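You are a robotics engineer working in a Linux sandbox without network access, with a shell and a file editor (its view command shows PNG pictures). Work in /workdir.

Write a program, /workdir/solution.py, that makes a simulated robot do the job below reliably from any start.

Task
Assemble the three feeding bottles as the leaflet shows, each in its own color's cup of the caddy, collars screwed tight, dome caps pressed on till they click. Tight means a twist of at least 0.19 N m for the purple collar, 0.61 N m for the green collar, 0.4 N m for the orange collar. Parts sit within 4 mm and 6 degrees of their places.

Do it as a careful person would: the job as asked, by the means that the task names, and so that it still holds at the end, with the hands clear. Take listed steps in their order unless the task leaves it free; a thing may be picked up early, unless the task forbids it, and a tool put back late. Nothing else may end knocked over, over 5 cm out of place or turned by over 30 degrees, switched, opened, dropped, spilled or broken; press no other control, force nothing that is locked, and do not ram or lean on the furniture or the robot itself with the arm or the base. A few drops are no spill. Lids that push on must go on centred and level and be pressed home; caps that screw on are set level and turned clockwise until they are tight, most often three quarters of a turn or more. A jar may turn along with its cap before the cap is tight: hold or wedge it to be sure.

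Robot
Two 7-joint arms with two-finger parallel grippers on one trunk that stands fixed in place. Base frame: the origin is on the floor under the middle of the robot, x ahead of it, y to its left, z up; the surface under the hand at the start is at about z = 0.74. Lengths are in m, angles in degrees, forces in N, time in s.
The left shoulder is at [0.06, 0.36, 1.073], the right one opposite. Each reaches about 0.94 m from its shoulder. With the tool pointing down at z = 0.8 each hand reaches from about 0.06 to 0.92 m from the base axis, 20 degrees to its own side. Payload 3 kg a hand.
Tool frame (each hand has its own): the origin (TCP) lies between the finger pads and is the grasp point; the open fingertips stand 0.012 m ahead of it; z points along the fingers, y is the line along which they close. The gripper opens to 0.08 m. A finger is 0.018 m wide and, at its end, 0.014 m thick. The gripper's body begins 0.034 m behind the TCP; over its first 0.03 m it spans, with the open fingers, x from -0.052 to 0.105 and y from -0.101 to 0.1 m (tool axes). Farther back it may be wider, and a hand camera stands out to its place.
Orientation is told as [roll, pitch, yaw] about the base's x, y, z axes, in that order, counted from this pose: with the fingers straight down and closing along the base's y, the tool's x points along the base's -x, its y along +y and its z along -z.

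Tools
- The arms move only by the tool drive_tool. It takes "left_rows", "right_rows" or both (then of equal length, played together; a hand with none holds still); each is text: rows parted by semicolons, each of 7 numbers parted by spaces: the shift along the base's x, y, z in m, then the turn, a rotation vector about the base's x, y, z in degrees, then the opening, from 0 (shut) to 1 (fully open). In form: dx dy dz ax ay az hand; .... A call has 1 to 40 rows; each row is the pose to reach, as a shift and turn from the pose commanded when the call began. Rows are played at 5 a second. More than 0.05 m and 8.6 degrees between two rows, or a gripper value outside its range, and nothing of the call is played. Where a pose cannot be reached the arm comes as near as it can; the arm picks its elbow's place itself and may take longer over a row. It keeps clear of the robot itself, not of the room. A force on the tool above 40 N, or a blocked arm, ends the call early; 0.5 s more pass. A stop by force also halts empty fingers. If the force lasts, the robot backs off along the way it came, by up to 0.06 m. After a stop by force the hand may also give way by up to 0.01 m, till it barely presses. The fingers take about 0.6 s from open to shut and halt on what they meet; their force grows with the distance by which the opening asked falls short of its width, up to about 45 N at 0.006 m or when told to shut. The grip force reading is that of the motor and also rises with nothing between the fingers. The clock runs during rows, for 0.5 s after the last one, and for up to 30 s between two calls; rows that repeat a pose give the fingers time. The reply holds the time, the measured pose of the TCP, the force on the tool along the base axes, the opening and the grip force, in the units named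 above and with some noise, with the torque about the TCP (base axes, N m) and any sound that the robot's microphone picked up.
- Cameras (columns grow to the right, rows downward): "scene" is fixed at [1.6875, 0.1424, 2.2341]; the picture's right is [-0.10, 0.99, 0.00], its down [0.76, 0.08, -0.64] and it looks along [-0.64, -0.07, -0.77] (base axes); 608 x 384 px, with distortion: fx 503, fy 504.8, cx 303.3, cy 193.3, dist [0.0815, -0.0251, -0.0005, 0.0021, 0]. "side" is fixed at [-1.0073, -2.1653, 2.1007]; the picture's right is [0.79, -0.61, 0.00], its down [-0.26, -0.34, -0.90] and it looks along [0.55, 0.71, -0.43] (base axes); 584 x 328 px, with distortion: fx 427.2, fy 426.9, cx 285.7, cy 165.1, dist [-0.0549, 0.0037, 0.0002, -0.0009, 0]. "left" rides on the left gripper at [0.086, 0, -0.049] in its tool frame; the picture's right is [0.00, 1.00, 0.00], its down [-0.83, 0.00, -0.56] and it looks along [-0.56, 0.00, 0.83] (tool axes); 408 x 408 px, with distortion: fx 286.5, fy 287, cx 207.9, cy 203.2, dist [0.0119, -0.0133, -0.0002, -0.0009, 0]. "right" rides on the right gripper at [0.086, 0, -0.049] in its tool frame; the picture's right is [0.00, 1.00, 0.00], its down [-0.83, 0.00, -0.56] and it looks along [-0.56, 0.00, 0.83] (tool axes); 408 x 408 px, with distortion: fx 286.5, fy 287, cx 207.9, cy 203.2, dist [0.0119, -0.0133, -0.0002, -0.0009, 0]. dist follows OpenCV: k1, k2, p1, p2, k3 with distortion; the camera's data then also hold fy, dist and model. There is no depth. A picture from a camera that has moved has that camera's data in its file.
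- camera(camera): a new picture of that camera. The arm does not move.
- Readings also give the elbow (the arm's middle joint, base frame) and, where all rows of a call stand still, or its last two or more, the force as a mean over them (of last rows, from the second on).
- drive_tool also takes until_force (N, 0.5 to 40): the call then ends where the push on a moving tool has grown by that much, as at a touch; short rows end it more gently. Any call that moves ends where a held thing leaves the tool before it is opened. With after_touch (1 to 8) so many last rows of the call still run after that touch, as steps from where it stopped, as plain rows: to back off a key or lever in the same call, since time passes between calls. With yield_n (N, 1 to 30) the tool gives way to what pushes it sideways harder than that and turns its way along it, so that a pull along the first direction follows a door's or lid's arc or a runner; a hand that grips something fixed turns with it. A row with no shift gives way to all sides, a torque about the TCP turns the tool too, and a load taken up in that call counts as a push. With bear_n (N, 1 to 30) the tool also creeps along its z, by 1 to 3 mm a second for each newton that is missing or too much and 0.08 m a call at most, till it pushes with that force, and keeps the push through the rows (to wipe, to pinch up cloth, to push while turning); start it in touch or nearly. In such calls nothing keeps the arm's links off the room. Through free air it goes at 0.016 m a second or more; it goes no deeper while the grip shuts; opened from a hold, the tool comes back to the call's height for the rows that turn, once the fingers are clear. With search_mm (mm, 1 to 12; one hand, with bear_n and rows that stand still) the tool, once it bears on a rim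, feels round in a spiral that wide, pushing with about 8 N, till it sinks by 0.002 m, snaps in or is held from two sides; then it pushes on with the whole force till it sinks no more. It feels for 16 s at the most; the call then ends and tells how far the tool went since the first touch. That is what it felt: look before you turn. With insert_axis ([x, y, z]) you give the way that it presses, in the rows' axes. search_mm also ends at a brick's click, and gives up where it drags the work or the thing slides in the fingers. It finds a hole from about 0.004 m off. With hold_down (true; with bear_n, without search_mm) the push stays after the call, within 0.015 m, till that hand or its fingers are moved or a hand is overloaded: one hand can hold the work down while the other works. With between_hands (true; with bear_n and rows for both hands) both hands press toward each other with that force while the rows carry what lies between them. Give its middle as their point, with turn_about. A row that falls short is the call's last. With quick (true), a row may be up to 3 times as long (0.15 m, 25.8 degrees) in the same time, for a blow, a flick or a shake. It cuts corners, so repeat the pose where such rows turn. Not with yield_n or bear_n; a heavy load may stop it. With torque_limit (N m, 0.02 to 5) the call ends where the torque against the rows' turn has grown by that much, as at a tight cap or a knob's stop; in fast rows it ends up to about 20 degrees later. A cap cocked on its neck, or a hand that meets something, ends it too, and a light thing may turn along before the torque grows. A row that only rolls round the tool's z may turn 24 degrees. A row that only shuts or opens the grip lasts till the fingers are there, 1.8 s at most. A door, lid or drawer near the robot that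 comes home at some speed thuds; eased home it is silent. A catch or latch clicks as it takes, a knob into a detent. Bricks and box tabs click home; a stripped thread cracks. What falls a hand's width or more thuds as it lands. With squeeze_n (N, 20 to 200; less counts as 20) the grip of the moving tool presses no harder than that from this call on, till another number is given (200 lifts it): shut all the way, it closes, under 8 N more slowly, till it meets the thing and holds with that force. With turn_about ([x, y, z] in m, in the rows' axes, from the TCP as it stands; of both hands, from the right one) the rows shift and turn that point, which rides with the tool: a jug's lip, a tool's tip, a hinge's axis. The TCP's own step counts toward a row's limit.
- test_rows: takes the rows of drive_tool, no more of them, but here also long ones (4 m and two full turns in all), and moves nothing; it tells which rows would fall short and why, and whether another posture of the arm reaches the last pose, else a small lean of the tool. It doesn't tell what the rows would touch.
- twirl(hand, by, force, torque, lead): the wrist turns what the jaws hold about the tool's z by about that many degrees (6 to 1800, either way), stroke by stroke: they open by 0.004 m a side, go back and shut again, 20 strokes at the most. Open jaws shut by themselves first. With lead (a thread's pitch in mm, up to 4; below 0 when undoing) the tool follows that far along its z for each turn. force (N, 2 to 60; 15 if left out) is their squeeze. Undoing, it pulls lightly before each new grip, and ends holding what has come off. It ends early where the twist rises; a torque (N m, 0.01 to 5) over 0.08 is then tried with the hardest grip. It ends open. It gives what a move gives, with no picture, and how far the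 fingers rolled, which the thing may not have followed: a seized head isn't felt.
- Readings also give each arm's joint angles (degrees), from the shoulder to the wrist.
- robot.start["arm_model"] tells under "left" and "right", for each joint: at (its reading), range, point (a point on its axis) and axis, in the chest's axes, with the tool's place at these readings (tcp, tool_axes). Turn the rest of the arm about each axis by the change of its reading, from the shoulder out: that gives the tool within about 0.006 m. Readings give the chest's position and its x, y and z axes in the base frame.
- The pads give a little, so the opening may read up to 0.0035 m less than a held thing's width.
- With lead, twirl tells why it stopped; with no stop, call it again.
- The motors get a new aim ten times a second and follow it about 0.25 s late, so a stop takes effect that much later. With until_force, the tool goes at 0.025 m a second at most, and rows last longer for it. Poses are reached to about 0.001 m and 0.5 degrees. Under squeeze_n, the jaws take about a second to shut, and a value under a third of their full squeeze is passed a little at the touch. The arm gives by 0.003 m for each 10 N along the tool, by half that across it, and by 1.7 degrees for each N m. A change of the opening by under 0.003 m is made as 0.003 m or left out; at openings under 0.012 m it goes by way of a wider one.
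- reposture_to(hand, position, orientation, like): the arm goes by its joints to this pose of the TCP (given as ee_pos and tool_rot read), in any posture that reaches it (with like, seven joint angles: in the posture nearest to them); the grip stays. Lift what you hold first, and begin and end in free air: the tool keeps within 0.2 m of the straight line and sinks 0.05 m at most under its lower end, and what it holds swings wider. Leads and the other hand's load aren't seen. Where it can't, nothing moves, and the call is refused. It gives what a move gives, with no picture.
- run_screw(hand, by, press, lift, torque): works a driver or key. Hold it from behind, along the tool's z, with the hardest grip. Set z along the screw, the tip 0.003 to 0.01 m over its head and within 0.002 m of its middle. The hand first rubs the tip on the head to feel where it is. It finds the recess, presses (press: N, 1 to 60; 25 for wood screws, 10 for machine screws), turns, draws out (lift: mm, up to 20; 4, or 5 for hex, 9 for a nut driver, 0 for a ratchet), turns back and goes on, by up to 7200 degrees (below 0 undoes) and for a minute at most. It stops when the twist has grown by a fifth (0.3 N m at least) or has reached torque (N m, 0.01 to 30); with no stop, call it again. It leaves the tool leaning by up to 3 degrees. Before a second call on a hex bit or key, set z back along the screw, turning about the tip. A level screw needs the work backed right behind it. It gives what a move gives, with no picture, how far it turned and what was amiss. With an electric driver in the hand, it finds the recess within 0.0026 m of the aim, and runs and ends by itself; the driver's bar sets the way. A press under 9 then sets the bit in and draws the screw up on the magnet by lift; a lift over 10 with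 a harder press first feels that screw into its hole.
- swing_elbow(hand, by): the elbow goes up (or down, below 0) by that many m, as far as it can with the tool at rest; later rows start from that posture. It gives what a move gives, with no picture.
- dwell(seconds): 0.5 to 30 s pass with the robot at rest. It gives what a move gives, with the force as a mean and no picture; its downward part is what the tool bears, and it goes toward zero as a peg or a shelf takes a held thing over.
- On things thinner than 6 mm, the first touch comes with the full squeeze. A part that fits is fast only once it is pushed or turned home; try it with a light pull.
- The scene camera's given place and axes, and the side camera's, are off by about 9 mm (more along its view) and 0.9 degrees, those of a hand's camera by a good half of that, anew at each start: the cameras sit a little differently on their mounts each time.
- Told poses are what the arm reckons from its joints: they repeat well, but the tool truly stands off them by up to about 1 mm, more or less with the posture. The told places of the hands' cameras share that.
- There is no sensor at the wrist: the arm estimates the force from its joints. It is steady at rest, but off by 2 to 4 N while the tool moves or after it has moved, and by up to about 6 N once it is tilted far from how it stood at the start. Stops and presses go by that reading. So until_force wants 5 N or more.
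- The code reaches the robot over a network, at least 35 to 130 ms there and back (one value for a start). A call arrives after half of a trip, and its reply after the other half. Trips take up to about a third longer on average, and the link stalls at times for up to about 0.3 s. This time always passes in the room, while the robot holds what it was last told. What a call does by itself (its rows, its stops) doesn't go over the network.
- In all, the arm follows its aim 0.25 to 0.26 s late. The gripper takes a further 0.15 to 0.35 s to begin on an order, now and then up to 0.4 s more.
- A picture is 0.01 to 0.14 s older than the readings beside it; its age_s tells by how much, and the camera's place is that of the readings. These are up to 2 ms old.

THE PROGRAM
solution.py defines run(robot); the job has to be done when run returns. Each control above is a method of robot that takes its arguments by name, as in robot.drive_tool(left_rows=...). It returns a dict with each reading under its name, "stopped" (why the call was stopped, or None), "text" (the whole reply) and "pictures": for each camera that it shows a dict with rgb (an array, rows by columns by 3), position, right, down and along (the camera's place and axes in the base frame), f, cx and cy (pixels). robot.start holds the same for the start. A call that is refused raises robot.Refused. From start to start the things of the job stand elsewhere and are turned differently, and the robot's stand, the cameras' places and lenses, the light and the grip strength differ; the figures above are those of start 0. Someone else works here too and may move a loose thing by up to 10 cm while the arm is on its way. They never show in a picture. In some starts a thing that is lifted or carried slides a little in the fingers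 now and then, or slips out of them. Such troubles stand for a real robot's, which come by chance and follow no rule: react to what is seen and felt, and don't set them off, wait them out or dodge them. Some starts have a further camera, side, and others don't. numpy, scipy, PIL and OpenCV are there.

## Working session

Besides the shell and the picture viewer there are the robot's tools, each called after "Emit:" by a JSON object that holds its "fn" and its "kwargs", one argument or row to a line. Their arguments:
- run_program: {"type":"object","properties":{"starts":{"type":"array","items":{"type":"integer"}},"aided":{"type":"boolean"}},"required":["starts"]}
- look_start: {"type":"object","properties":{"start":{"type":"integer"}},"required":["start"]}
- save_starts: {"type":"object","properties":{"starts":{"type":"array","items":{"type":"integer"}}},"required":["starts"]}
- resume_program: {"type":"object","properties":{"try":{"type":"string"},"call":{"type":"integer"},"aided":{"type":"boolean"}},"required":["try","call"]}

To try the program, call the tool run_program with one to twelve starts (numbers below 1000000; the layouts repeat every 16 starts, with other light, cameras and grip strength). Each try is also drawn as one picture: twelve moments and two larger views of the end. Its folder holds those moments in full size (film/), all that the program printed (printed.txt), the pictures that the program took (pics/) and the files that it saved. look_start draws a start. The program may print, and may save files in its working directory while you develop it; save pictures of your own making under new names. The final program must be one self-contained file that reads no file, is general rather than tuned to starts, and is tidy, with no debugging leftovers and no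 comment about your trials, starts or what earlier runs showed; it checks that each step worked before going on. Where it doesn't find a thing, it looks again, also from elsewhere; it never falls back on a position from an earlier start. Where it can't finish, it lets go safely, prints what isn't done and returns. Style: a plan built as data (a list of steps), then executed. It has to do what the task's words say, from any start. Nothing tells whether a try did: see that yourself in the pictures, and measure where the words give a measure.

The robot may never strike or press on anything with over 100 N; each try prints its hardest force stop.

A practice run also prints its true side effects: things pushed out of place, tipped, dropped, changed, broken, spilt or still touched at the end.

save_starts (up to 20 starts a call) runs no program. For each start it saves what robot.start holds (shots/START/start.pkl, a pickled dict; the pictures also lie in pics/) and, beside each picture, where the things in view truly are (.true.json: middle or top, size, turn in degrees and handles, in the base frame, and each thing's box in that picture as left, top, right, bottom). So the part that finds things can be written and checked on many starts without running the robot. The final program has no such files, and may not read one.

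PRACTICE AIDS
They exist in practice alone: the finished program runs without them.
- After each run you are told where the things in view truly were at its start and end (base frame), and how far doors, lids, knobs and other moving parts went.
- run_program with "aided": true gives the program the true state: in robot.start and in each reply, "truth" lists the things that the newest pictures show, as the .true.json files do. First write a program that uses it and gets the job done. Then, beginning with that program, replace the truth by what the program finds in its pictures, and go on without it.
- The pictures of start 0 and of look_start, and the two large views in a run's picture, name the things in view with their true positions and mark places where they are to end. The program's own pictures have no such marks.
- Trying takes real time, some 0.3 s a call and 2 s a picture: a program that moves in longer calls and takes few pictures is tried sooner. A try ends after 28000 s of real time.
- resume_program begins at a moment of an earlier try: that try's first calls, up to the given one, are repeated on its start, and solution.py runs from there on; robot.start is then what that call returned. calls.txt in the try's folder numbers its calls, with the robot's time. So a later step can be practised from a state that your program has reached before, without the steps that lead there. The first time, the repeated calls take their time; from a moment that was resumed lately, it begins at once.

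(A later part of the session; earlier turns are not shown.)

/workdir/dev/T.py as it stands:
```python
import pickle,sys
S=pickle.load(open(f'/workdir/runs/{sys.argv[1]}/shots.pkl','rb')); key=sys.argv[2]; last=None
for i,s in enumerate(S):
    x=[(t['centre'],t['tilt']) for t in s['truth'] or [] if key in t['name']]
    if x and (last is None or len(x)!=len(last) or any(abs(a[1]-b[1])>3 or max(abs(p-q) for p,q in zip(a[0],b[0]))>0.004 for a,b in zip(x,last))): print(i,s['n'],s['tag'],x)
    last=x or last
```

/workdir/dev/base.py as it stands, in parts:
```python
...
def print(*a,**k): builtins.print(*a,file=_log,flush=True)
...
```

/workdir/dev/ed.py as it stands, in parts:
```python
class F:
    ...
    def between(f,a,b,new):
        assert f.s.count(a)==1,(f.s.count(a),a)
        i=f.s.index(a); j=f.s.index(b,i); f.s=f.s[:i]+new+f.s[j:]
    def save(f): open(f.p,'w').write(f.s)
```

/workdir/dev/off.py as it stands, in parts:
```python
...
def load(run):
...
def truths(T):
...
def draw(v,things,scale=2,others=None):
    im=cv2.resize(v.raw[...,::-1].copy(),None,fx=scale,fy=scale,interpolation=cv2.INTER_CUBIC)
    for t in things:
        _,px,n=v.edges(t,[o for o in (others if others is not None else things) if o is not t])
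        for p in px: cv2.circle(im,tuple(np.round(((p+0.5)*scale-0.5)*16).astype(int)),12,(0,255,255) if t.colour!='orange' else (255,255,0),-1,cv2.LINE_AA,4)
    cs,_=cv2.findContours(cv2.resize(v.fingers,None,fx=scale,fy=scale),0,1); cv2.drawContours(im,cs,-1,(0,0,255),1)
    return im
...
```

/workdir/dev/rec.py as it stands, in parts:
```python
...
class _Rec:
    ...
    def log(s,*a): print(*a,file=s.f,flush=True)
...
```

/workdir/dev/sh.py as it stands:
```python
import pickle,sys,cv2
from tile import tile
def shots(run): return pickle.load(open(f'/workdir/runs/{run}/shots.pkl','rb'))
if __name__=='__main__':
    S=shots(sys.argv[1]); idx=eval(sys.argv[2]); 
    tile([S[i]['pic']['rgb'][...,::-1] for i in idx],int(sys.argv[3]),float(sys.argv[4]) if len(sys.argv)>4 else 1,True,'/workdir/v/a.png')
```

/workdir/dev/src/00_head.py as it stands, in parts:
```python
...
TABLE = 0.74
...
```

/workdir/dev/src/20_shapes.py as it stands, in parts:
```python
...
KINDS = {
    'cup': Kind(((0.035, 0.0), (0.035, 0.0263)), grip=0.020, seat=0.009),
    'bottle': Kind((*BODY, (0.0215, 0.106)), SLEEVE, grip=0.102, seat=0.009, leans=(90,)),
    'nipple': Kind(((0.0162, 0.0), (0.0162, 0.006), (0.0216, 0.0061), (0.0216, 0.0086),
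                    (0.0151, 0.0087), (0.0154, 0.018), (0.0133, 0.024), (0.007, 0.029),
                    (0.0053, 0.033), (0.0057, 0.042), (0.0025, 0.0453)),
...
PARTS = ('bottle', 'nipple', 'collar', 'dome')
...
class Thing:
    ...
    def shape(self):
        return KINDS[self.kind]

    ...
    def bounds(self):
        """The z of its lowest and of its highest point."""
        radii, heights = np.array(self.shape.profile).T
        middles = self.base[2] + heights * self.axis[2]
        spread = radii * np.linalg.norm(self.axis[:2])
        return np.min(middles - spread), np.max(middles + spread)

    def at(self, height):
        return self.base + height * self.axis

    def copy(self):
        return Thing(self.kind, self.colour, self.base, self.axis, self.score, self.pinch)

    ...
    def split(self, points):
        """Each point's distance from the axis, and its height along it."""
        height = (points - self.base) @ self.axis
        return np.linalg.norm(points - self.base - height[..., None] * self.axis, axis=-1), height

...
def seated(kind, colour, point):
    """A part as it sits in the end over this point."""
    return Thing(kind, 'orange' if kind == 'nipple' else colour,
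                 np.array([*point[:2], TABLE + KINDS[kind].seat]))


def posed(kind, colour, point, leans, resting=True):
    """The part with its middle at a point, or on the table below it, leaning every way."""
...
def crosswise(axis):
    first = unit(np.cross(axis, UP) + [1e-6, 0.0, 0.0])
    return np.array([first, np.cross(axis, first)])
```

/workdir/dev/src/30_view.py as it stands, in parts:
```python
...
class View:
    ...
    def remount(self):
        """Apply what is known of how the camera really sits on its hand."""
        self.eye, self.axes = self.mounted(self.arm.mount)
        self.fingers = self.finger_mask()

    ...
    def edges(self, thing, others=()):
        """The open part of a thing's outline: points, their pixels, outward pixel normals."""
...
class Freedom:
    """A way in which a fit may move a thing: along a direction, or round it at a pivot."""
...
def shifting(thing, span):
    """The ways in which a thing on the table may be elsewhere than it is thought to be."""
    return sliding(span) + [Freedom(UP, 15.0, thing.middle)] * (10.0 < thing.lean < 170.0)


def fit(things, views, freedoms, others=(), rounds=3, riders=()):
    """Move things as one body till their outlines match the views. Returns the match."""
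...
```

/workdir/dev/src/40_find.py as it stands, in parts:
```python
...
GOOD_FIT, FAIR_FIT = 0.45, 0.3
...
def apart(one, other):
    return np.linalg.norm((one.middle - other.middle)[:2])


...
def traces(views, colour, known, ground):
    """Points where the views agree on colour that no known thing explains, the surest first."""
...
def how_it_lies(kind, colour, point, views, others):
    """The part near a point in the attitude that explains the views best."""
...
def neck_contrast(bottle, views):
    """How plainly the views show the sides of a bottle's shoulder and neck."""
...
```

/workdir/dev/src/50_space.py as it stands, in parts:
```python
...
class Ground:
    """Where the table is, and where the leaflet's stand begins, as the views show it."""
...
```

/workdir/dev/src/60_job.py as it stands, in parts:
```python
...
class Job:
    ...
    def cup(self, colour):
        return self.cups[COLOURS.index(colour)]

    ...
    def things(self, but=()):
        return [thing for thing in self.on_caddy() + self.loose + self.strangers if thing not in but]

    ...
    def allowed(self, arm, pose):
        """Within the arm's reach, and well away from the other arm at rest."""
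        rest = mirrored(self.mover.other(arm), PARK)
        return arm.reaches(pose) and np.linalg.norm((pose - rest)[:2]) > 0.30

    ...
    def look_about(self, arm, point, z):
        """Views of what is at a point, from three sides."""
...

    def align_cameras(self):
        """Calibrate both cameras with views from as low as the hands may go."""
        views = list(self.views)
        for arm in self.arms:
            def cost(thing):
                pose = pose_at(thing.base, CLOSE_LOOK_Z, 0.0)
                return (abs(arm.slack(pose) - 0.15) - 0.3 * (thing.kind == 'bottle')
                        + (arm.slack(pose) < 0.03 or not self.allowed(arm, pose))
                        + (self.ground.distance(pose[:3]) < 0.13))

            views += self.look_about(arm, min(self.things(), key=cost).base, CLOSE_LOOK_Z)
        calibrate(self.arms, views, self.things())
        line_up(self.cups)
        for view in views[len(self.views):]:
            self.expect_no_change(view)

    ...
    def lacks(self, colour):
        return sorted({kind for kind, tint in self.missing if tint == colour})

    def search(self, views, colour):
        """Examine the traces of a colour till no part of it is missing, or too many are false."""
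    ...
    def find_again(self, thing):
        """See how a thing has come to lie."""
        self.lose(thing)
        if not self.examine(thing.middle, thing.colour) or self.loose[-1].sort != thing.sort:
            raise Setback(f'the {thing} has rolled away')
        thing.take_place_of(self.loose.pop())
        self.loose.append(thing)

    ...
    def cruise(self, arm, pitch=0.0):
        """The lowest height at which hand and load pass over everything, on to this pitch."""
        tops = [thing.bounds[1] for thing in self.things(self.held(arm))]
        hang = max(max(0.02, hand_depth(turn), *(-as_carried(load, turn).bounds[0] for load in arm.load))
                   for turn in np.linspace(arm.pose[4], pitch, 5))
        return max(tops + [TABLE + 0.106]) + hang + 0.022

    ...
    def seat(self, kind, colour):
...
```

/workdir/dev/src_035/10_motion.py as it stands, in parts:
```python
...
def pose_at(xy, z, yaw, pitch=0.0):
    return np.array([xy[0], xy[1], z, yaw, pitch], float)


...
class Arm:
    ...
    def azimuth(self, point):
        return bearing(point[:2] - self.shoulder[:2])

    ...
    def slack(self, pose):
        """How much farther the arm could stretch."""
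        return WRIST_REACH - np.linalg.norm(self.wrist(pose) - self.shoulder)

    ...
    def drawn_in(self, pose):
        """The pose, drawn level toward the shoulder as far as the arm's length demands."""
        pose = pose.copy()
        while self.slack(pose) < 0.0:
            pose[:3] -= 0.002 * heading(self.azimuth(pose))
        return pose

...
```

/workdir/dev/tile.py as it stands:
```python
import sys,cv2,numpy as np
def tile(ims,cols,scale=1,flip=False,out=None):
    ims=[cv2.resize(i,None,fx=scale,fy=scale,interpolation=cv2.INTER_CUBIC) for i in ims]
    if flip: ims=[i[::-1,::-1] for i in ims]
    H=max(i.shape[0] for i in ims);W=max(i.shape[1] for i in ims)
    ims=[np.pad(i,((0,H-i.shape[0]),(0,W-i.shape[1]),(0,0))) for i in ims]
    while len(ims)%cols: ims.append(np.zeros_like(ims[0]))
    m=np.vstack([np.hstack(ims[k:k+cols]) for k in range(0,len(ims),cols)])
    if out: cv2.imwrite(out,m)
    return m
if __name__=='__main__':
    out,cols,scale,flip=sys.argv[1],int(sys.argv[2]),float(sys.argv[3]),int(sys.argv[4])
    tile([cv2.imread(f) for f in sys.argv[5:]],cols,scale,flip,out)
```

```bash
cd /workdir/dev; n=$(grep -n '^!! setback in examine' ../runs/036_start5/log.txt | head -1 | cut -d: -f1); sed -n "$((n-26)),$((n+12))p" ../runs/036_start5/log.txt | sed -E 's/ F=\[[^]]*\] Tz=[-0-9.]*//' | cut -c1-300; echo; echo ----; n=$(grep -n '^!! setback in set_down' ../runs/036_start8/log.txt | head -1 | cut -d: -f1); sed -n "$((n-14)),$((n+12))p" ../runs/036_start8/log.txt | sed -E 's/ F=\[[^]]*\] Tz=[-0-9.]*//' | cut -c1-300
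```

```text
#115 [184] L 4r p=[0.5275, -0.1946, 0.8255] r=[0.0, 30.0, -175.9] w=0.0657 q=[31, 49, 27, 92, -70, 46, -77] 
#116 [186] L 4r p=[0.5276, -0.1935, 0.8266] r=[0.0, 30.0, -175.9] w=0.0657 q=[31, 48, 27, 92, -70, 46, -77] 
#117 [187] L 4r p=[0.5277, -0.1947, 0.8256] r=[0.0, 30.0, -176.0] w=0.0657 q=[31, 49, 27, 92, -70, 46, -77] 
#118 [191] L 15r p=[0.5274, -0.1938, 0.7682] r=[0.0, 30.0, -176.0] w=0.0657 q=[34, 55, 23, 88, -73, 43, -73] {'until_force': 6.0}
#119 [193] L 4r p=[0.5274, -0.1939, 0.7683] r=[0.1, 30.0, -176.0] w=0.0436 q=[34, 55, 23, 88, -73, 43, -73] {'squeeze_n': 20}
== set_down left
#120 [195] L 5r p=[0.5271, -0.1932, 0.9526] r=[0.0, 29.9, -175.9] w=0.0436 q=[27, 36, 33, 94, -60, 52, -86] 
#121 pic 29 left
  -- see_held green bottle [ 0.6291 -0.1858  0.9512] lean=90.3 s=0.90 err=[-0.8 -0.6 -1.1] tilt=90 in tool [87.9 -0.1 52.2] [-49.8   0. ]
#122 [197] R 1r p=[0.3501, -0.4997, 1.0999] r=[0.0, 0.0, -0.2] w=0.0479 q=[9, -49, -29, 152, -22, 75, -4] {'hand': 'right', 'position': [0.3495, -0.4997, 1.1001], 'orientation': [0.0, 0.0, -0.0], 'like': [26.0, -43.0, 0.0, 153.0, 0.0, 70.0, 26.0]}
#123 [198] L 1r p=[0.5274, -0.1935, 0.9821] r=[0.0, 29.9, -176.0] w=0.0436 q=[26, 34, 34, 94, -58, 54, -88] 
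#124 [199] L 1r p=[0.5273, -0.1939, 0.983] r=[0.1, 30.0, -176.0] w=0.0436 q=[32, 32, 26, 94, -53, 51, -90] {'hand': 'left', 'by': 0.3}
    >> left hand out of reach, approached as far as the arm can: row 1
#125 [207] L 28r p=[0.2982, -0.0591, 0.9822] r=[0.3, -60.1, -10.7] w=0.0436 q=[142, 38, -57, 132, 117, -32, -40] 
#126 pic 30 left
#127 [214] L 32r p=[0.2977, -0.06, 0.857] r=[0.1, -60.4, -10.4] w=0.0436 q=[129, 52, -38, 133, 98, -31, -6] {'until_force': 10.0}
#128 [216] L 6r p=[0.2985, -0.06, 0.8427] r=[0.2, -60.4, -10.4] w=0.0436 q=[128, 54, -36, 133, 96, -32, -3] {'until_force': 6.0}
    >> stopped in row 6 (left hand): touch
#129 [218] L 4r p=[0.2985, -0.06, 0.8426] r=[0.2, -60.4, -10.4] w=0.0475 q=[128, 54, -36, 133, 96, -32, -3] 
#130 [219] L 4r p=[0.2985, -0.06, 0.8426] r=[0.2, -60.4, -10.4] w=0.0594 q=[128, 54, -36, 133, 96, -32, -3] 
#131 [220] L 3r p=[0.2983, -0.0596, 0.9529] r=[0.2, -60.2, -10.6] w=0.0594 q=[139, 41, -52, 133, 112, -31, -32] 
#132 [221] L 1r p=[0.2985, -0.0594, 0.9817] r=[0.1, -60.3, -10.5] w=0.0594 q=[141, 38, -56, 132, 116, -33, -39] 
#133 [222] L 1r p=[0.2984, -0.0594, 0.9817] r=[0.2, -60.3, -10.5] w=0.0594 q=[141, 38, -56, 132, 116, -33, -39] {'hand': 'left', 'by': 0.3}
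    >> left hand out of reach, approached as far as the arm can: row 1
#134 [225] L 21r p=[0.3089, 0.0509, 1.0069] r=[1.4, -48.4, -8.4] w=0.0594 q=[164, 38, -95, 140, 162, -23, -98] 
    >> left hand out of reach, approached as far as the arm can: row 5 (row 5: joint 1, 5 at its end (1 is at the shoulder); short by 0.03 m and 3.0 degrees)
!! setback in examine out of reach
== recover
#135 [226] L 1r p=[0.309, 0.0509, 1.0069] r=[1.3, -48.4, -8.4] w=0.0594 q=[164, 38, -95, 140, 162, -23, -98] {'hand': 'left', 'by': 0.3}
    >> left hand out of reach, approached as far as the arm can: row 1
#136 [226] L 17r p=[0.3098, 0.0544, 1.0076] r=[2.0, -47.9, -8.4] w=0.0594 q=[164, 37, -95, 140, 162, -24, -98] 
    >> left hand out of reach, approached as far as the arm can: row 1 (row 1: joint 1, 5 at its end (1 is at the shoulder); short by 0.025 m and 3.0 degrees)
!! setback in recover out of reach
== recover
#137 [227] L 1r p=[0.3097, 0.0543, 1.0077] r=[2.0, -47.9, -8.4] w=0.0594 q=[164, 37, -95, 140, 162, -24, -98] {'hand': 'left', 'by': 0.3}
    >> left hand out of reach, approached as far as the arm can: row 1
#138 [228] L 17r p=[0.3112, 0.057, 1.0086] r=[1.9, -47.4, -7.8] w=0.0594 q=[164, 36, -96, 140, 162, -24, -98] 
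    >> left hand out of reach, approached as far as the arm can: row 1 (row 1: joint 1, 5 at its end (1 is at the shoulder); short by 0.025 m and 3.0 degrees)
!! setback in recover out of reach

----
#122 [214] L 15r p=[0.421, -0.088, 0.7681] r=[0.0, 30.2, -51.0] w=0.0662 q=[26, 53, 31, 90, -24, 75, 15] {'until_force': 6.0}
#123 [217] L 4r p=[0.4211, -0.088, 0.7681] r=[0.1, 30.2, -51.0] w=0.0434 q=[26, 53, 31, 90, -25, 75, 15] {'squeeze_n': 20}
== set_down left
#124 [218] L 4r p=[0.4213, -0.0871, 0.9435] r=[0.0, 30.2, -51.0] w=0.0434 q=[21, 37, 38, 90, -18, 90, 13] 
#125 pic 32 left
  -- see_held purple bottle [ 0.3563 -0.0078  0.9425] lean=90.0 s=0.89 err=[-0.4 -0.   0.5] tilt=90 in tool [88.1 -0.6 52.4] [-49.5   0. ]
#126 [219] R 1r p=[0.3501, -0.5001, 1.1001] r=[-0.3, 0.1, -0.2] w=0.048 q=[9, -49, -29, 152, -23, 75, -4] {'hand': 'right', 'position': [0.3502, -0.5, 1.1002], 'orientation': [0.0, 0.0, -0.0], 'like': [26.0, -43.0, 0.0, 153.0, 0.0, 70.0, 26.0]}
#127 [220] L 1r p=[0.4213, -0.0873, 0.9736] r=[0.0, 30.2, -51.0] w=0.0434 q=[21, 35, 38, 89, -16, 94, 12] 
#128 [221] L 1r p=[0.4204, -0.0881, 0.9736] r=[0.0, 30.2, -51.0] w=0.0434 q=[26, 33, 32, 89, -13, 93, 10] {'hand': 'left', 'by': 0.3}
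    >> left hand out of reach, approached as far as the arm can: row 1
#129 [225] L 15r p=[0.3799, -0.0387, 0.9738] r=[0.2, -59.7, -21.3] w=0.0434 q=[-35, -60, 88, 156, -30, -26, 91] 
#130 pic 33 left
#131 [231] L 30r p=[0.3789, -0.0376, 0.8734] r=[0.2, -59.6, -21.3] w=0.0434 q=[-46, -64, 114, 154, 4, -33, 74] {'until_force': 10.0}
    >> left hand out of reach, approached as far as the arm can: row 27 (row 27: joint 6 at its end (1 is at the shoulder); short by 0.005 m and 0.0 degrees)
!! setback in set_down out of reach
== recover
#132 [232] R 1r p=[0.3501, -0.5002, 1.1] r=[-0.3, 0.1, -0.2] w=0.048 q=[9, -49, -29, 152, -23, 75, -4] {'hand': 'right', 'position': [0.3501, -0.5001, 1.1001], 'orientation': [0.0, 0.0, -0.0], 'like': [26.0, -43.0, 0.0, 153.0, 0.0, 70.0, 26.0]}
#133 [233] L 4r p=[0.3789, -0.0376, 0.8734] r=[0.2, -59.6, -21.3] w=0.0434 q=[-46, -64, 114, 154, 4, -33, 74] 
#134 [235] L 4r p=[0.3789, -0.0376, 0.8734] r=[0.2, -59.6, -21.3] w=0.0434 q=[-46, -64, 114, 154, 4, -33, 74] 
== set_down left
#135 [236] L 3r p=[0.3792, -0.0371, 0.9745] r=[0.3, -59.6, -20.9] w=0.0434 q=[-34, -51, 95, 158, -2, -24, 64] 
#136 pic 34 left
  -- see_held purple bottle [ 0.3799 -0.0372  0.8719] lean=0.3 s=0.65 err=[ 0.   0.6 -0.1] tilt=0 in tool [88.1 -0.2 52.5] [-49.5   0. ]
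#137 [237] R 1r p=[0.3501, -0.5002, 1.1001] r=[-0.3, 0.1, -0.2] w=0.048 q=[9, -49, -29, 152, -23, 75, -4] {'hand': 'right', 'position': [0.3501, -0.5002, 1.1], 'orientation': [0.0, 0.0, -0.0], 'like': [26.0, -43.0, 0.0, 153.0, 0.0, 70.0, 26.0]}
#138 [239] L 1r p=[0.3792, -0.0374, 0.9748] r=[0.5, -59.7, -21.2] w=0.0186 q=[-46, -31, 117, 153, 49, -31, 11] {'hand': 'left', 'by': 0.3}
    >> left hand out of reach, approached as far as the arm can: row 1 | heard: thud
#139 [240] L 2r p=[0.3791, -0.0376, 0.9734] r=[0.4, -59.8, -21.2] w=0.0023 q=[-46, -32, 118, 153, 49, -31, 11] 
```

```bash
cd /workdir/dev; ls; cat ed.py; tail -20 e*9*.py 2>/dev/null | head -40; ls ../runs/036_start5; sed -n '130,140p' ../runs/036_start5/calls.txt | cut -c1-150
```

```text
L.sh
R.sh
S.sh
T.py
base.py
col.py
d1.py
d2.py
d3.py
e1.py
e10.py
e11.py
e12.py
e13.py
e14.py
e2.py
e3.py
e4.py
e5.py
e6.py
e7.py
e8.py
e9.py
ed.py
hook.py
ik.py
lay.py
mk.sh
mont.py
mounts.pkl
mounts2.pkl
off.py
plan.py
rec.py
sh.py
shape.py
shape2.py
src
src_029
src_035
t1.py
t2.py
t3.py
t4.py
tile.py
class F:
    def __init__(f,p): f.p='/workdir/dev/'+p; f.s=open(f.p).read()
    def rep(f,a,b):
        assert f.s.count(a)==1,(f.s.count(a),a); f.s=f.s.replace(a,b)
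    def between(f,a,b,new):
        assert f.s.count(a)==1,(f.s.count(a),a)
        i=f.s.index(a); j=f.s.index(b,i); f.s=f.s[:i]+new+f.s[j:]
    def save(f): open(f.p,'w').write(f.s)

def run(robot):
    m=Mover(robot); a=m.arms[0]
    def P(t): print(t,np.round((a.pos-G[:3])*1000,1),np.round(Rotation.from_matrix(a.axes@tool_axes(*G[3:]).T).as_rotvec(degrees=True),1))
    G=np.array([0.70,0.10,0.98,-27,0.])
    m.move(a,G,hold=1); P('go')
    for i in range(3): m.push(a,a.aim,hold=1); P('still')
    for i in range(3):
        m.push(a,raised(G,0.02),step=0.02,hold=1); m.push(a,G,step=0.02,hold=1); P('updown')
    for i in range(4): m.push(a,a.aim+[0.0005,0,0,0,0],hold=1); P('x+.5')
    for i in range(4): m.push(a,a.aim-[0.0005,0,0,0,0],hold=1); P('x-.5')
    for i in range(4): m.move(a,G,hold=1); P('rebase')
    for i in range(3): m.push(a,a.aim,hold=1); P('still')
    for i in range(4): m.move(a,G,hold=4); P('rebase4')
calls.txt
film
film.png
log.txt
pics
printed.txt
shots.pkl
solution.py
130 219.2 s drive_tool
131 220.3 s drive_tool
132 221.1 s drive_tool
133 221.9 s swing_elbow
134 224.6 s drive_tool
135 225.5 s swing_elbow
136 226.2 s drive_tool
137 227.1 s swing_elbow
138 227.8 s drive_tool
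139 228.7 s swing_elbow
140 229.4 s drive_tool
```

```bash
cd /workdir/dev; cat > e15.py <<'E'
def run(robot):
    print([k for k in robot.start if k not in ('text',)])
    r=robot.start
    print(r['left_ee_pos'],r['left_tool_rot'],r['left_joint angles'])
    try:
        r=robot.reposture_to(hand='left',position=[0.35,0.5,1.1],orientation=[0,0,0],like=[-26.0, -43.0, 0.0, 153.0, 0.0, 70.0, -26.0])
        print(r['text'][:900])
    except robot.Refused as e: print('refused',e)
E
cp e15.py ../solution.py; cat ik.py | head -40
```

```text
from off import *
T=pickle.load(open('/workdir/runs/033_start14/tests.pkl','rb'))
a=Arm('left',pickle.load(open('/workdir/shots/14/start.pkl','rb')))
import re,collections
def twist(pose):
    aside=(a.wrist(pose)-pose[:3])@tool_axes(*pose[3:])
    return nearest_turn(bearing(aside),pose[3]-a.azimuth(pose))
print(twist(pose_at((0.6,0.36),0.8,40,0)))
ims=[]
for k,p in enumerate([-30,-20,20,30,40,50,60]):
    im=np.full((280,520,3),255,np.uint8); X=lambda t:int(t+290); Y=lambda s:int(265-s*500)
    for t in (-209,-180,-90,0,90,119,180): cv2.line(im,(X(t),0),(X(t),280),(200,200,200))
    for s in (0,.1,.2,.3,.4): cv2.line(im,(0,Y(s)),(520,Y(s)),(200,200,200))
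    for pose,n,txt in T:
        if pose[4]!=p: continue
        ok='every row' in txt; why=re.search(r'\(row \d+: ([^;]*)',txt)
        cv2.circle(im,(X(twist(pose)),Y(a.slack(pose))),3,(0,170,0) if ok else (0,0,255) if '7' in why.group(1) else (255,0,0) if '5' in why.group(1) or '6' in why.group(1) else (0,0,0),-1)
    cv2.putText(im,str(p),(250,20),0,0.6,(0,0,0)); cv2.rectangle(im,(0,0),(519,279),(0,0,0)); ims.append(im)
ims.append(ims[0]*0); ims.append(ims[0]*0)
cv2.imwrite('../v/a.png',np.vstack([np.hstack(ims[i:i+3]) for i in (0,3,6)]))
```

Emit:
{"fn": "resume_program", "kwargs": {
  "try": "036_start5",
  "call": 136
}}

```text
start 5: the program ran to its end; ended at 232 s after 1 calls; force stops 0; side effects: none; picture: runs/037_start5/film.png
truly, at the start (base frame, m): bottle caddy middle [0.708, -0.162, 0.758], turned -86.0 degrees; purple feeding bottle middle [0.524, 0.257, 0.793], turned -48.0 degrees; bottle nipple middle [0.801, -0.292, 0.762], turned 97.0 degrees; green feeding bottle middle [0.585, -0.207, 0.793], turned -152.0 degrees; bottle nipple middle [0.599, -0.096, 0.762], turned 144.0 degrees; orange feeding bottle middle [0.689, 0.163, 0.793], turned 26.0 degrees; bottle nipple middle [0.48, 0.004, 0.762], turned -89.0 degrees; purple collar middle [0.454, -0.232, 0.752], turned 154.0 degrees; purple dome cap middle [0.708, 0.035, 0.76], turned 12.0 degrees; green collar middle [0.531, 0.164, 0.752], turned -91.0 degrees; green dome cap middle [0.586, -0.465, 0.76], turned -78.0 degrees; orange collar middle [0.721, -0.437, 0.752], turned 162.0 degrees; orange dome cap middle [0.443, -0.118, 0.76], turned -2.0 degrees; leaflet middle [0.914, -0.04, 0.873], turned -91.0 degrees
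truly, at the end (base frame, m): bottle caddy middle [0.708, -0.162, 0.758], turned -86.0 degrees; purple feeding bottle middle [0.702, -0.078, 0.802], turned -70.0 degrees; bottle nipple middle [0.801, -0.292, 0.762], turned 97.0 degrees; green feeding bottle middle [0.299, -0.06, 0.793], turned 25.0 degrees; bottle nipple middle [0.599, -0.096, 0.762], turned 144.0 degrees; orange feeding bottle middle [0.689, 0.163, 0.793], turned 26.0 degrees; bottle nipple middle [0.48, 0.004, 0.762], turned -89.0 degrees; purple collar middle [0.454, -0.232, 0.752], turned 154.0 degrees; purple dome cap middle [0.708, 0.035, 0.76], turned 12.0 degrees; green collar middle [0.531, 0.164, 0.752], turned -91.0 degrees; green dome cap middle [0.586, -0.465, 0.76], turned -78.0 degrees; orange collar middle [0.721, -0.437, 0.752], turned 162.0 degrees; orange dome cap middle [0.443, -0.118, 0.76], turned -2.0 degrees
['stopped', 'clock', 'left_ee_pos', 'left_tool_rot', 'left_contact_force', 'left_ft_torque', 'left_gripper_width', 'left_gripper_force', 'left_joint angles', 'left_elbow', 'left hand out of reach, approached as far as the arm can', 'right_ee_pos', 'right_tool_rot', 'right_contact_force', 'right_ft_torque', 'right_gripper_width', 'right_gripper_force', 'right_joint angles', 'right_elbow', "left joints allow a turn about the tool's z of", 'chest position', 'chest axes', 'head pan, tilt', 'pictures', 'arm_model']
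[0.31, 0.054, 1.0076] [2.0, -47.9, -8.4] [163.7, 36.7, -95.3, 140.3, 161.9, -23.8, -97.9]
clock: 232.4
left_ee_pos: [0.3496, 0.5006, 1.1]
left_tool_rot: [-0.1, 0.1, -0.1]
left_contact_force: [-0.3, -0.4, 0.7]
left_ft_torque: [-0.08, -0.01, -0.1]
left_gripper_width: 0.0594
left_gripper_force: 0.1
left_joint angles: [-25.1, -42.9, -0.7, 152.8, -0.5, 70.2, -25.5]
left_elbow: [-0.08, 0.2951, 1.3608]
right_ee_pos: [0.3492, -0.4997, 1.0998]
right_tool_rot: [0.0, 0.0, -0.2]
right_contact_force: [0.2, 0.2, 1.4]
right_ft_torque: [0.02, 0.02, 0.19]
right_gripper_width: 0.0479
right_gripper_force: 0.1
right_joint angles: [8.9, -49.6, -28.9, 152.0, -22.4, 75.0, -4.5]
right_elbow: [-0.1249, -0.4302, 1.3329]
chest position: [-0.0002, -0.0002, 1.073]
chest axes: [[1.0, 0.0, 0.0001], [0.0, 1.0, 0.0], [-0.0001, 0.0, 1.0]]
head pan, tilt: [-4.1, 48.2]
```

```bash
cd /workdir/dev; grep -nE "pic |examine|dropped" ../runs/036_start0/log.txt | sed -n '/dropped green bottle 7/,$p' | head -30 | cut -c1-150; python T.py 036_start0 "green feeding" | tail -3
```

```text
428:** dropped green bottle 7 of 10
439:#313 pic 80 left
440:#314 pic 81 right
443:#316 pic 82 left
444:#317 pic 83 right
449:#320 pic 84 left
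450:#321 pic 85 right
458:#327 pic 86 right
460:#329 pic 87 right
463:#332 pic 88 right
464:  -- examine False green [ 0.718 -0.033  0.765] 
467:#335 pic 89 right
469:#337 pic 90 right
472:#340 pic 91 right
473:  -- examine True green [ 0.68  -0.067  0.812] green bottle [ 0.7178 -0.0826  0.7761] lean=122.7 s=0.70 err=[-16.5 -11.9 -60.6] tilt=22
484:#344 pic 92 left
485:#345 pic 93 right
488:#347 pic 94 left
489:#348 pic 95 right
494:#351 pic 96 left
495:#352 pic 97 right
504:#359 pic 98 right
506:#361 pic 99 right
509:#364 pic 100 right
510:  -- examine True green [ 0.718 -0.035  0.766] green bottle [ 0.6816 -0.0463  0.7754] lean=124.3 s=0.66 err=[-18.6 -22.9 -62.4] tilt=22
522:#369 pic 101 left
523:#370 pic 102 right
526:#372 pic 103 left
527:#373 pic 104 right
532:#376 pic 105 left
64 249 set_down [([0.519, -0.399, 0.793], 0)]
69 273 recover [([0.539, -0.363, 0.793], 0)]
80 313 recover [([0.69, -0.066, 0.808], 22)]
```

```bash
cd /workdir/dev; python sh.py 036_start0 "[86,87,88,89,90,91]" 3 1
```

```text
(no output)
```

View /workdir/v/a.png

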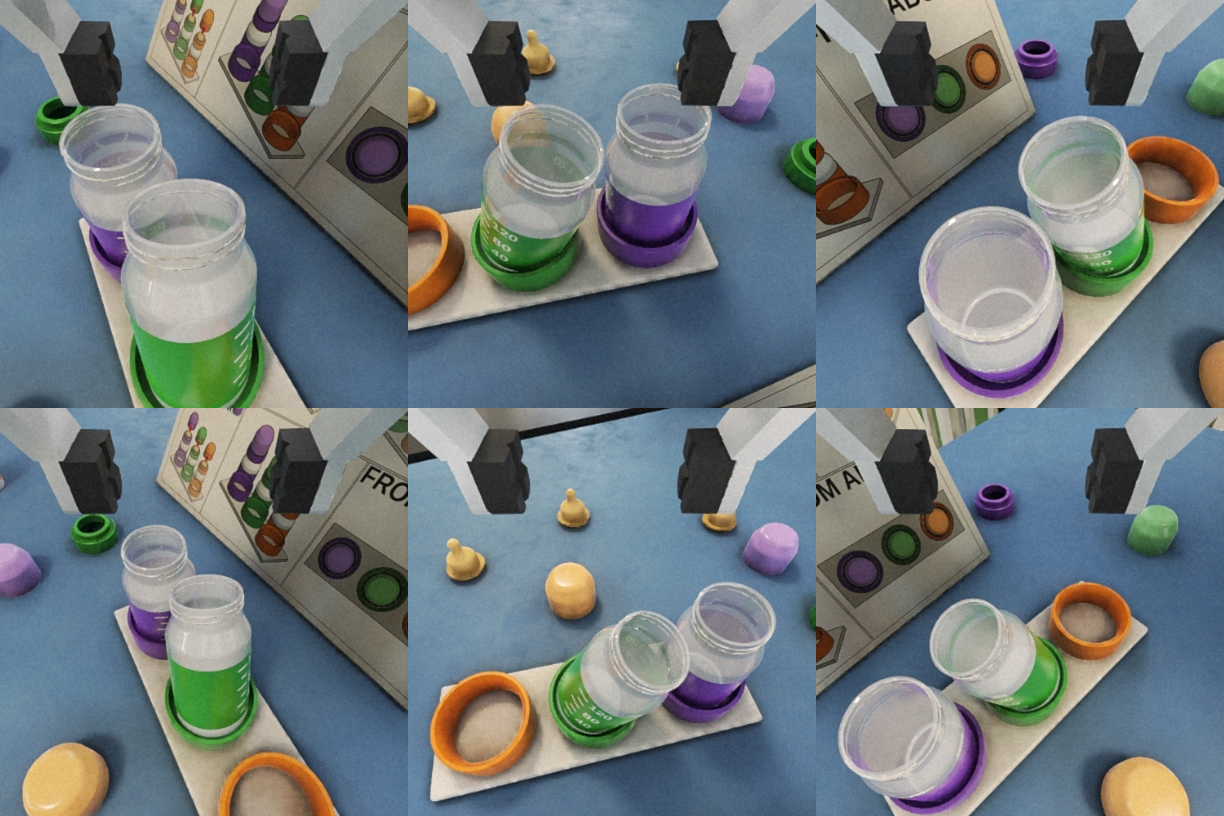

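```bash
cd /workdir/dev; cat off.py t3.py; grep -nE "pic |examine|dropped" ../runs/036_start10/log.txt | sed -n '/dropped purple bottle 5/,$p' | grep -B1 examine | grep -v '^--' | head -20 | cut -c1-110;  python T.py 036_start10 "purple feeding" | tail -4
```

```text
import glob,pickle,types,sys,time
src=''.join(open(f).read() for f in sorted(glob.glob('/workdir/dev/src/*.py')))
exec(compile(src,'src','exec'))
from tile import tile
np.set_printoptions(precision=2,suppress=True,linewidth=200)
RUNS=sorted(glob.glob('/workdir/runs/01[56]_*'))
PITCH=[0.085]
class FakeArm:
    def __init__(s,side): s.side=side; s.mount=np.zeros(6); s.sign=1 if side=='left' else -1; s.load=None
def load(run):
    arms={h:FakeArm(h) for h in('left','right')}; out=[]
    for s in pickle.load(open(run+'/shots.pkl','rb')):
        if s['cam'] not in arms: continue
        a=arms[s['cam']]; p=s['pic']; h=a.side
        if h+'_ee_pos' in s['read']:
            a.pos=np.array(s['read'][h+'_ee_pos']); a.axes=Rotation.from_euler('xyz',s['read'][h+'_tool_rot'],degrees=True).as_matrix()@DOWN; a.width=s['read'][h+'_gripper_width']
        else: continue
        v=View(p,a); v.tag=s['tag']; v.truth=s['truth']; v.raw=p['rgb']; v.tool=(a.pos,a.axes,a.width); v.n=s.get('n'); out.append(v)
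    return arms,out
def truths(T):
    out=[]
    for t in T or []:
        n=t['name']; c=np.array(t['centre'],float)
        if n=='leaflet': continue
        if 'caddy' in n:
            for k,col in zip((-1,0,1),COLOURS): out.append(Thing('cup',col,np.array([*c[:2],TABLE+0.009])+k*PITCH[0]*heading(t['yaw'])))
            continue
        kind='bottle' if 'feeding' in n else 'nipple' if 'nipple' in n else 'collar' if 'collar' in n else 'dome'
        if t['tilt']>10: continue
        z=c[2]-KINDS[kind].height/2
        if abs(z-TABLE)<0.002: z=TABLE
        out.append(Thing(kind,'orange' if kind=='nipple' else n.split()[0],np.array([*c[:2],z])))
    return out
def draw(v,things,scale=2,others=None):
    im=cv2.resize(v.raw[...,::-1].copy(),None,fx=scale,fy=scale,interpolation=cv2.INTER_CUBIC)
    for t in things:
        _,px,n=v.edges(t,[o for o in (others if others is not None else things) if o is not t])
        for p in px: cv2.circle(im,tuple(np.round(((p+0.5)*scale-0.5)*16).astype(int)),12,(0,255,255) if t.colour!='orange' else (255,255,0),-1,cv2.LINE_AA,4)
    cs,_=cv2.findContours(cv2.resize(v.fingers,None,fx=scale,fy=scale),0,1); cv2.drawContours(im,cs,-1,(0,0,255),1)
    return im
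def truecal(arms,views):
    """calibrate the mounts against the true places"""
    for it in range(3):
        for a in arms.values():
            obs=[]
            for v in views:
                if v.arm is not a: continue
                T=truths(v.truth)
                for t in T:
                    if t.base[2]>0.752: continue
                    c=t.copy()
                    if len(v.edges(t,[o for o in T if o is not t])[0])<40: continue
                    if fit([c],[v],sliding(0.012 if it==0 else 0.004),[o for o in T if o is not t])>0.6: obs.append((v,t.middle,unit(v.axes@(c.middle-v.eye))))
            def res(m):
                r=[]
                for v,p,d in obs:
                    e,A=v.mounted(m); q=A@(p-e); r.append((q-d*(q@d))*1000)
                return np.hstack(r)
            if len(obs)>5: a.mount=least_squares(res,a.mount,loss='soft_l1',f_scale=0.7,x_scale=0.01).x; a.rms=np.sqrt(np.mean(res(a.mount)**2)*1.5)
        for v in views: v.remount()
if __name__=='__main__':
    M={}
    for r in RUNS:
        t0=time.time(); arms,V=load(r); truecal(arms,V); M[r]={h:a.mount for h,a in arms.items()}
        print(r[-8:],[(np.r_[a.mount[:3]*1000,np.degrees(a.mount[3:])],round(a.rms,2)) for a in arms.values()],round(time.time()-t0))
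    pickle.dump(M,open('mounts.pkl','wb'))
    tile([draw(v,truths(v.truth)) for v in V[6:12]],3,1,True,'../v/a.png')
# fallen parts: survey and close look, against the truth
from off import *
import re,ast
def sort_of(n):
    kind='bottle' if 'feeding' in n else 'nipple' if 'nipple' in n else 'collar' if 'collar' in n else 'dome'
    return kind,'orange' if kind=='nipple' else n.split()[0]
ims=[]
for r in sorted(glob.glob('/workdir/runs/030_*')):
    if r.endswith('t9'): continue
    arms,V=load(r); M=ast.literal_eval([l for l in open(r+'/log.txt') if l.startswith('MOUNTS')][0][7:])
    for a,m in zip(arms.values(),M): a.mount=np.array(m)
    for v in V: v.remount()
    T0=truths(V[0].truth); G=Ground(V[:6],[t for t in T0 if t.kind=='cup'],[t for t in T0 if t.kind!='cup'])
    V=[v for v in V if v.tag]
    S=[v for v in V if v.tag=='survey']
    T={(t['name'],round(t['centre'][0],2),round(t['centre'][1],2)):t for v in S for t in v.truth}.values()
    known=[t for t in truths(list(T))]
    for tag in dict.fromkeys(v.tag for v in V if v.tag!='survey'):
        t=[t for t in T if 'ex '+t['name']+str(t['centre'])==tag][0]; so=sort_of(t['name']); c=np.array(t['centre'])
        others=[o for o in known if np.linalg.norm((o.middle-c)[:2])>0.01]
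        t0=time.time(); P=list(traces(S[:6],so[1],others,G)); t1=time.time()
        real=[np.array(x['centre']) for x in T if x['name']!='leaflet' and 'caddy' not in x['name'] and sort_of(x['name'])[1]==so[1]]
        marks=''.join('*' if np.linalg.norm(p-c)<0.035 else 'o' if min(np.linalg.norm(p-x) for x in real)<0.035 else 'x' for p in P)
        if '*' not in marks: print(r[-7:],so,t['tilt'],c,'NOT FOUND',marks); continue
        p=P[marks.index('*')]; vs=[v for v in V if v.tag==tag]
        q=next((x for x in traces(vs,so[1],others,G) if np.linalg.norm(x-p)<0.05),p)
        b=how_it_lies(*so,q,vs,others); t2=time.time()
        print(r[-7:],*so,t['tilt'],marks,np.round((p-c)*1000),np.round((q-c)*1000),f'| lean {b.lean:.0f} s={b.score:.2f} err',np.round((b.at(b.shape.height/2)-c)*1000),f't {t1-t0:.0f} {t2-t1:.0f}',
              np.round([neck_contrast(x,vs) for x in (b,Thing(*so,b.at(0.08),-b.axis))],3) if so[0]=='bottle' else '')
122:#79 pic 22 right
123:  -- examine False purple [ 0.71  -0.28   0.764] 
134:#90 pic 25 left
135:  -- examine False purple [0.68 0.3  0.76] 
165:#114 pic 36 right
166:  -- examine False purple [ 0.7  -0.27  0.75] 
174:#122 pic 39 right
175:  -- examine False purple [ 0.78 -0.01  0.75] 
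209:#146 pic 48 right
210:  -- examine False purple [ 0.708 -0.287  0.765] 
223:#158 pic 51 left
224:  -- examine False purple [0.68 0.3  0.78] 
254:#182 pic 62 right
255:  -- examine False purple [ 0.71 -0.28  0.75] 
263:#190 pic 65 right
264:  -- examine False purple [ 0.78 -0.01  0.75] 
299:#215 pic 74 right
300:  -- examine False purple [ 0.71 -0.3   0.75] 
311:#226 pic 77 left
312:  -- examine True purple [0.745 0.105 0.8  ] purple bottle [0.7535 0.0772 0.7489] lean=5.7 s=0.69 err=[-1.
0 3  [([0.551, 0.107, 0.793], 0)]
14 59 recover [([0.755, 0.07, 0.802], 0)]
```

```bash
cd /workdir/dev; grep -h "align_cameras \[" ../runs/036_start{0,7,10}/log.txt; grep -nE "pic |examine" ../runs/036_start7/log.txt | tail -12 | cut -c1-100; cat > t5.py <<'E'
# propped parts: close looks against the truth
from off import *
import ast
def case(run,idx,kind,colour):
    r='/workdir/runs/'+run; arms,V=load(r)
    M=ast.literal_eval([l for l in open(r+'/log.txt') if 'align_cameras [' in l][-1].split('align_cameras ')[1])
    for a,m in zip(arms.values(),M): a.mount=np.r_[np.array(m[:3])/1000,np.radians(m[3:])]
    vs=[V[i] for i in idx]
    for v in V[:6]+vs: v.remount()
    T0=truths(V[0].truth); G=Ground(V[:6],[t for t in T0 if t.kind=='cup'],[t for t in T0 if t.kind!='cup'])
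    T=list({(t['name'],round(t['centre'][0],2),round(t['centre'][1],2)):t for v in V[idx[0]-6:idx[-1]+1] for t in v.truth or []}.values())
    t=[t for t in T if colour in t['name'] and {'bottle':'feeding'}.get(kind,kind) in t['name']][-1]; c=np.array(t['centre'])
    known=truths([x for x in T if x is not t])
    q=next((x for x in traces(vs,colour,known,G) if np.linalg.norm(x-c)<0.12),None)
    t0=time.time(); b=how_it_lies(kind,colour,c if q is None else q,vs,known)
    print(run,idx,t['tilt'],'trace',None if q is None else np.round((q-c)*1000),f'| lean {b.lean:.0f} s={b.score:.2f} err',np.round((b.at(b.shape.height/2)-c)*1000),sum(len(v.edges(b,known)[0]) for v in vs),f't {time.time()-t0:.0f}')
    return b,vs,known,c
if __name__=='__main__':
    ims=[]
    for a in [('036_start0',[86,87,88]),('036_start0',[89,90,91]),('036_start0',[98,99,100]),('036_start10',[75,76,77])]:
        b,vs,known,c=case(*a,'bottle','green' if a[0][-2:]=='t0' else 'purple'); ims+=[draw(v,[b],1,known) for v in vs]
    tile(ims[3:9],3,1,True,'../v/a.png')
E
python t5.py
```

```text
  -- align_cameras [[2.26, 0.38, -5.91, -0.21, -0.19, 0.01], [-2.64, 0.62, 8.51, 0.33, -0.72, 0.16]]
  -- align_cameras [[0.88, 2.14, -0.89, -0.02, -0.22, 0.24], [-6.53, 0.33, 2.69, 0.55, 0.06, 0.39]]
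  -- align_cameras [[0.07, -0.17, 2.3, -0.03, -0.41, 0.88], [1.01, 1.36, 4.16, 0.82, 0.1, -0.08]]
610:#429 pic 108 left
611:#430 pic 109 right
614:#432 pic 110 left
615:#433 pic 111 right
618:#435 pic 112 left
619:#436 pic 113 right
622:#438 pic 114 left
623:#439 pic 115 right
631:#445 pic 116 right
633:#447 pic 117 right
636:#450 pic 118 right
637:  -- examine True orange [ 0.698 -0.177  0.817] orange bottle [ 0.7188 -0.1746  0.7568] lean=18.
036_start0 [86, 87, 88] 22 trace [  25. -103.  -45.] | lean 59 s=0.18 err [   8. -120.  -27.] 40 t 5
036_start0 [89, 90, 91] 22 trace [-30.  26.  -8.] | lean 24 s=0.65 err [-1. -2. -2.] 122 t 8
036_start0 [98, 99, 100] 22 trace [  27. -103.  -48.] | lean 56 s=0.17 err [   9. -120.  -29.] 49 t 6
036_start10 [75, 76, 77] 0 trace None | lean 2 s=0.73 err [-1. -1.  1.] 95 t 7
```

```bash
cd /workdir/dev; python - <<'E'
from ed import F
f=F('src/40_find.py')
f.between('def how_it_lies(','def neck_contrast(','''def ends(thing):
    """The thing, and a bottle also the other way round in its sleeve, unless in the table."""
    flipped = Thing(*thing.sort, thing.at(2 * thing.shape.middle), -thing.axis, thing.score)
    return [option for option in (thing, flipped)[:2 if thing.shape.sleeve else 1]
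            if option.bounds[0] > TABLE - 0.006]


def how_it_lies(kind, colour, points, views, others):
    """The part near one of the points in the attitude that explains the views best."""
    def best_of(leans, resting, freedoms, first=()):
        options = [*first, *(option for point in points
                             for option in posed(kind, colour, point, leans, resting))]
        for span, turn, keep in ((0.016, 0.0, 8), (0.008, 16.0, 3), (0.003, 5.0, 1)):
            for option in options:
                fit([option], views, freedoms(option, span, turn), others, rounds=2)
                option.score *= bool(ends(option)) or (0.0 if turn else 0.7)
            options = sorted(options, key=lambda option: -option.score)[:keep]
        return options[0]

    def floating(thing, span, turn):
        return ([Freedom(way, span) for way in np.eye(3)]
                + [Freedom(way, turn, thing.middle) for way in crosswise(thing.axis) if turn])

    sleeve = KINDS[kind].sleeve
    best = best_of((0, *KINDS[kind].leans), True, lambda thing, span, turn: shifting(thing, span))
    if best.score < 0.75:
        leans = (0, 20, 40, 65, 90) if sleeve else range(0, 181, 30)
        propped = best_of(leans, False, floating, [best.copy()])
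        if propped.score > best.score + 0.08:
            best = propped
    return max(ends(best) or [best], key=lambda thing: neck_contrast(thing, views) if sleeve else 0)


''')
f.save()
f=F('src/60_job.py')
f.between('    def search(self','    def find_again(','''    def search(self, views, colour):
        """Examine the traces of a colour, and where it was lost, till no part of it is missing."""
        tried, misses = [], 0
        while self.lacks(colour) and misses < 3:
            points = list(itertools.islice(traces(views, colour, self.things(), self.ground), 8))
            points[1:1] = self.last_seen.get(colour, [])
            points = [point for point in points if not near_any(point, tried, 0.04)]
            if not points:
                return
            tried.append(min(points, key=lambda point: near_any(point, self.empty[colour], 0.04)))
            if not self.examine(tried[-1], colour):
                self.empty[colour].append(tried[-1])
                misses += 1

    def examine(self, point, colour):
        """Look closely near a point for a missing part of this colour. True if one is there."""
        z = max(self.cruise(self.arms[0]), point[2] + 0.135)

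        def ease(arm):
            pose = pose_at(point, z, arm.azimuth(point))
            return arm.slack(pose) + self.allowed(arm, arm.drawn_in(pose))

        views = self.look_about(max(self.arms, key=ease), point, z)
        known = self.things()
        points = [trace for trace in traces(views, colour, known, self.ground)
                  if np.linalg.norm(trace - point) < 0.12][:2] + [point]
        seats = [seated(kind, colour, cup.base) for cup in self.cups if apart(cup, point) < 0.08
                 for kind in PARTS[len(self.stacks[cup.colour]):][:1]]
        for points in (points[:1], points[1:] + [seat.middle for seat in seats]):
            best = max((how_it_lies(kind, colour, points, views, known)
                        for kind in self.lacks(colour)), key=lambda thing: thing.score)
            if best.score >= GOOD_FIT:
                self.missing.remove(best.sort)
                self.loose.append(best)
                return True
        return False

''')
f.save()
E
grep -n "def apart" -A3 src/40_find.py
```

```text
61:def apart(one, other):
62-    return np.linalg.norm((one.middle - other.middle)[:2])
63-
64-
```

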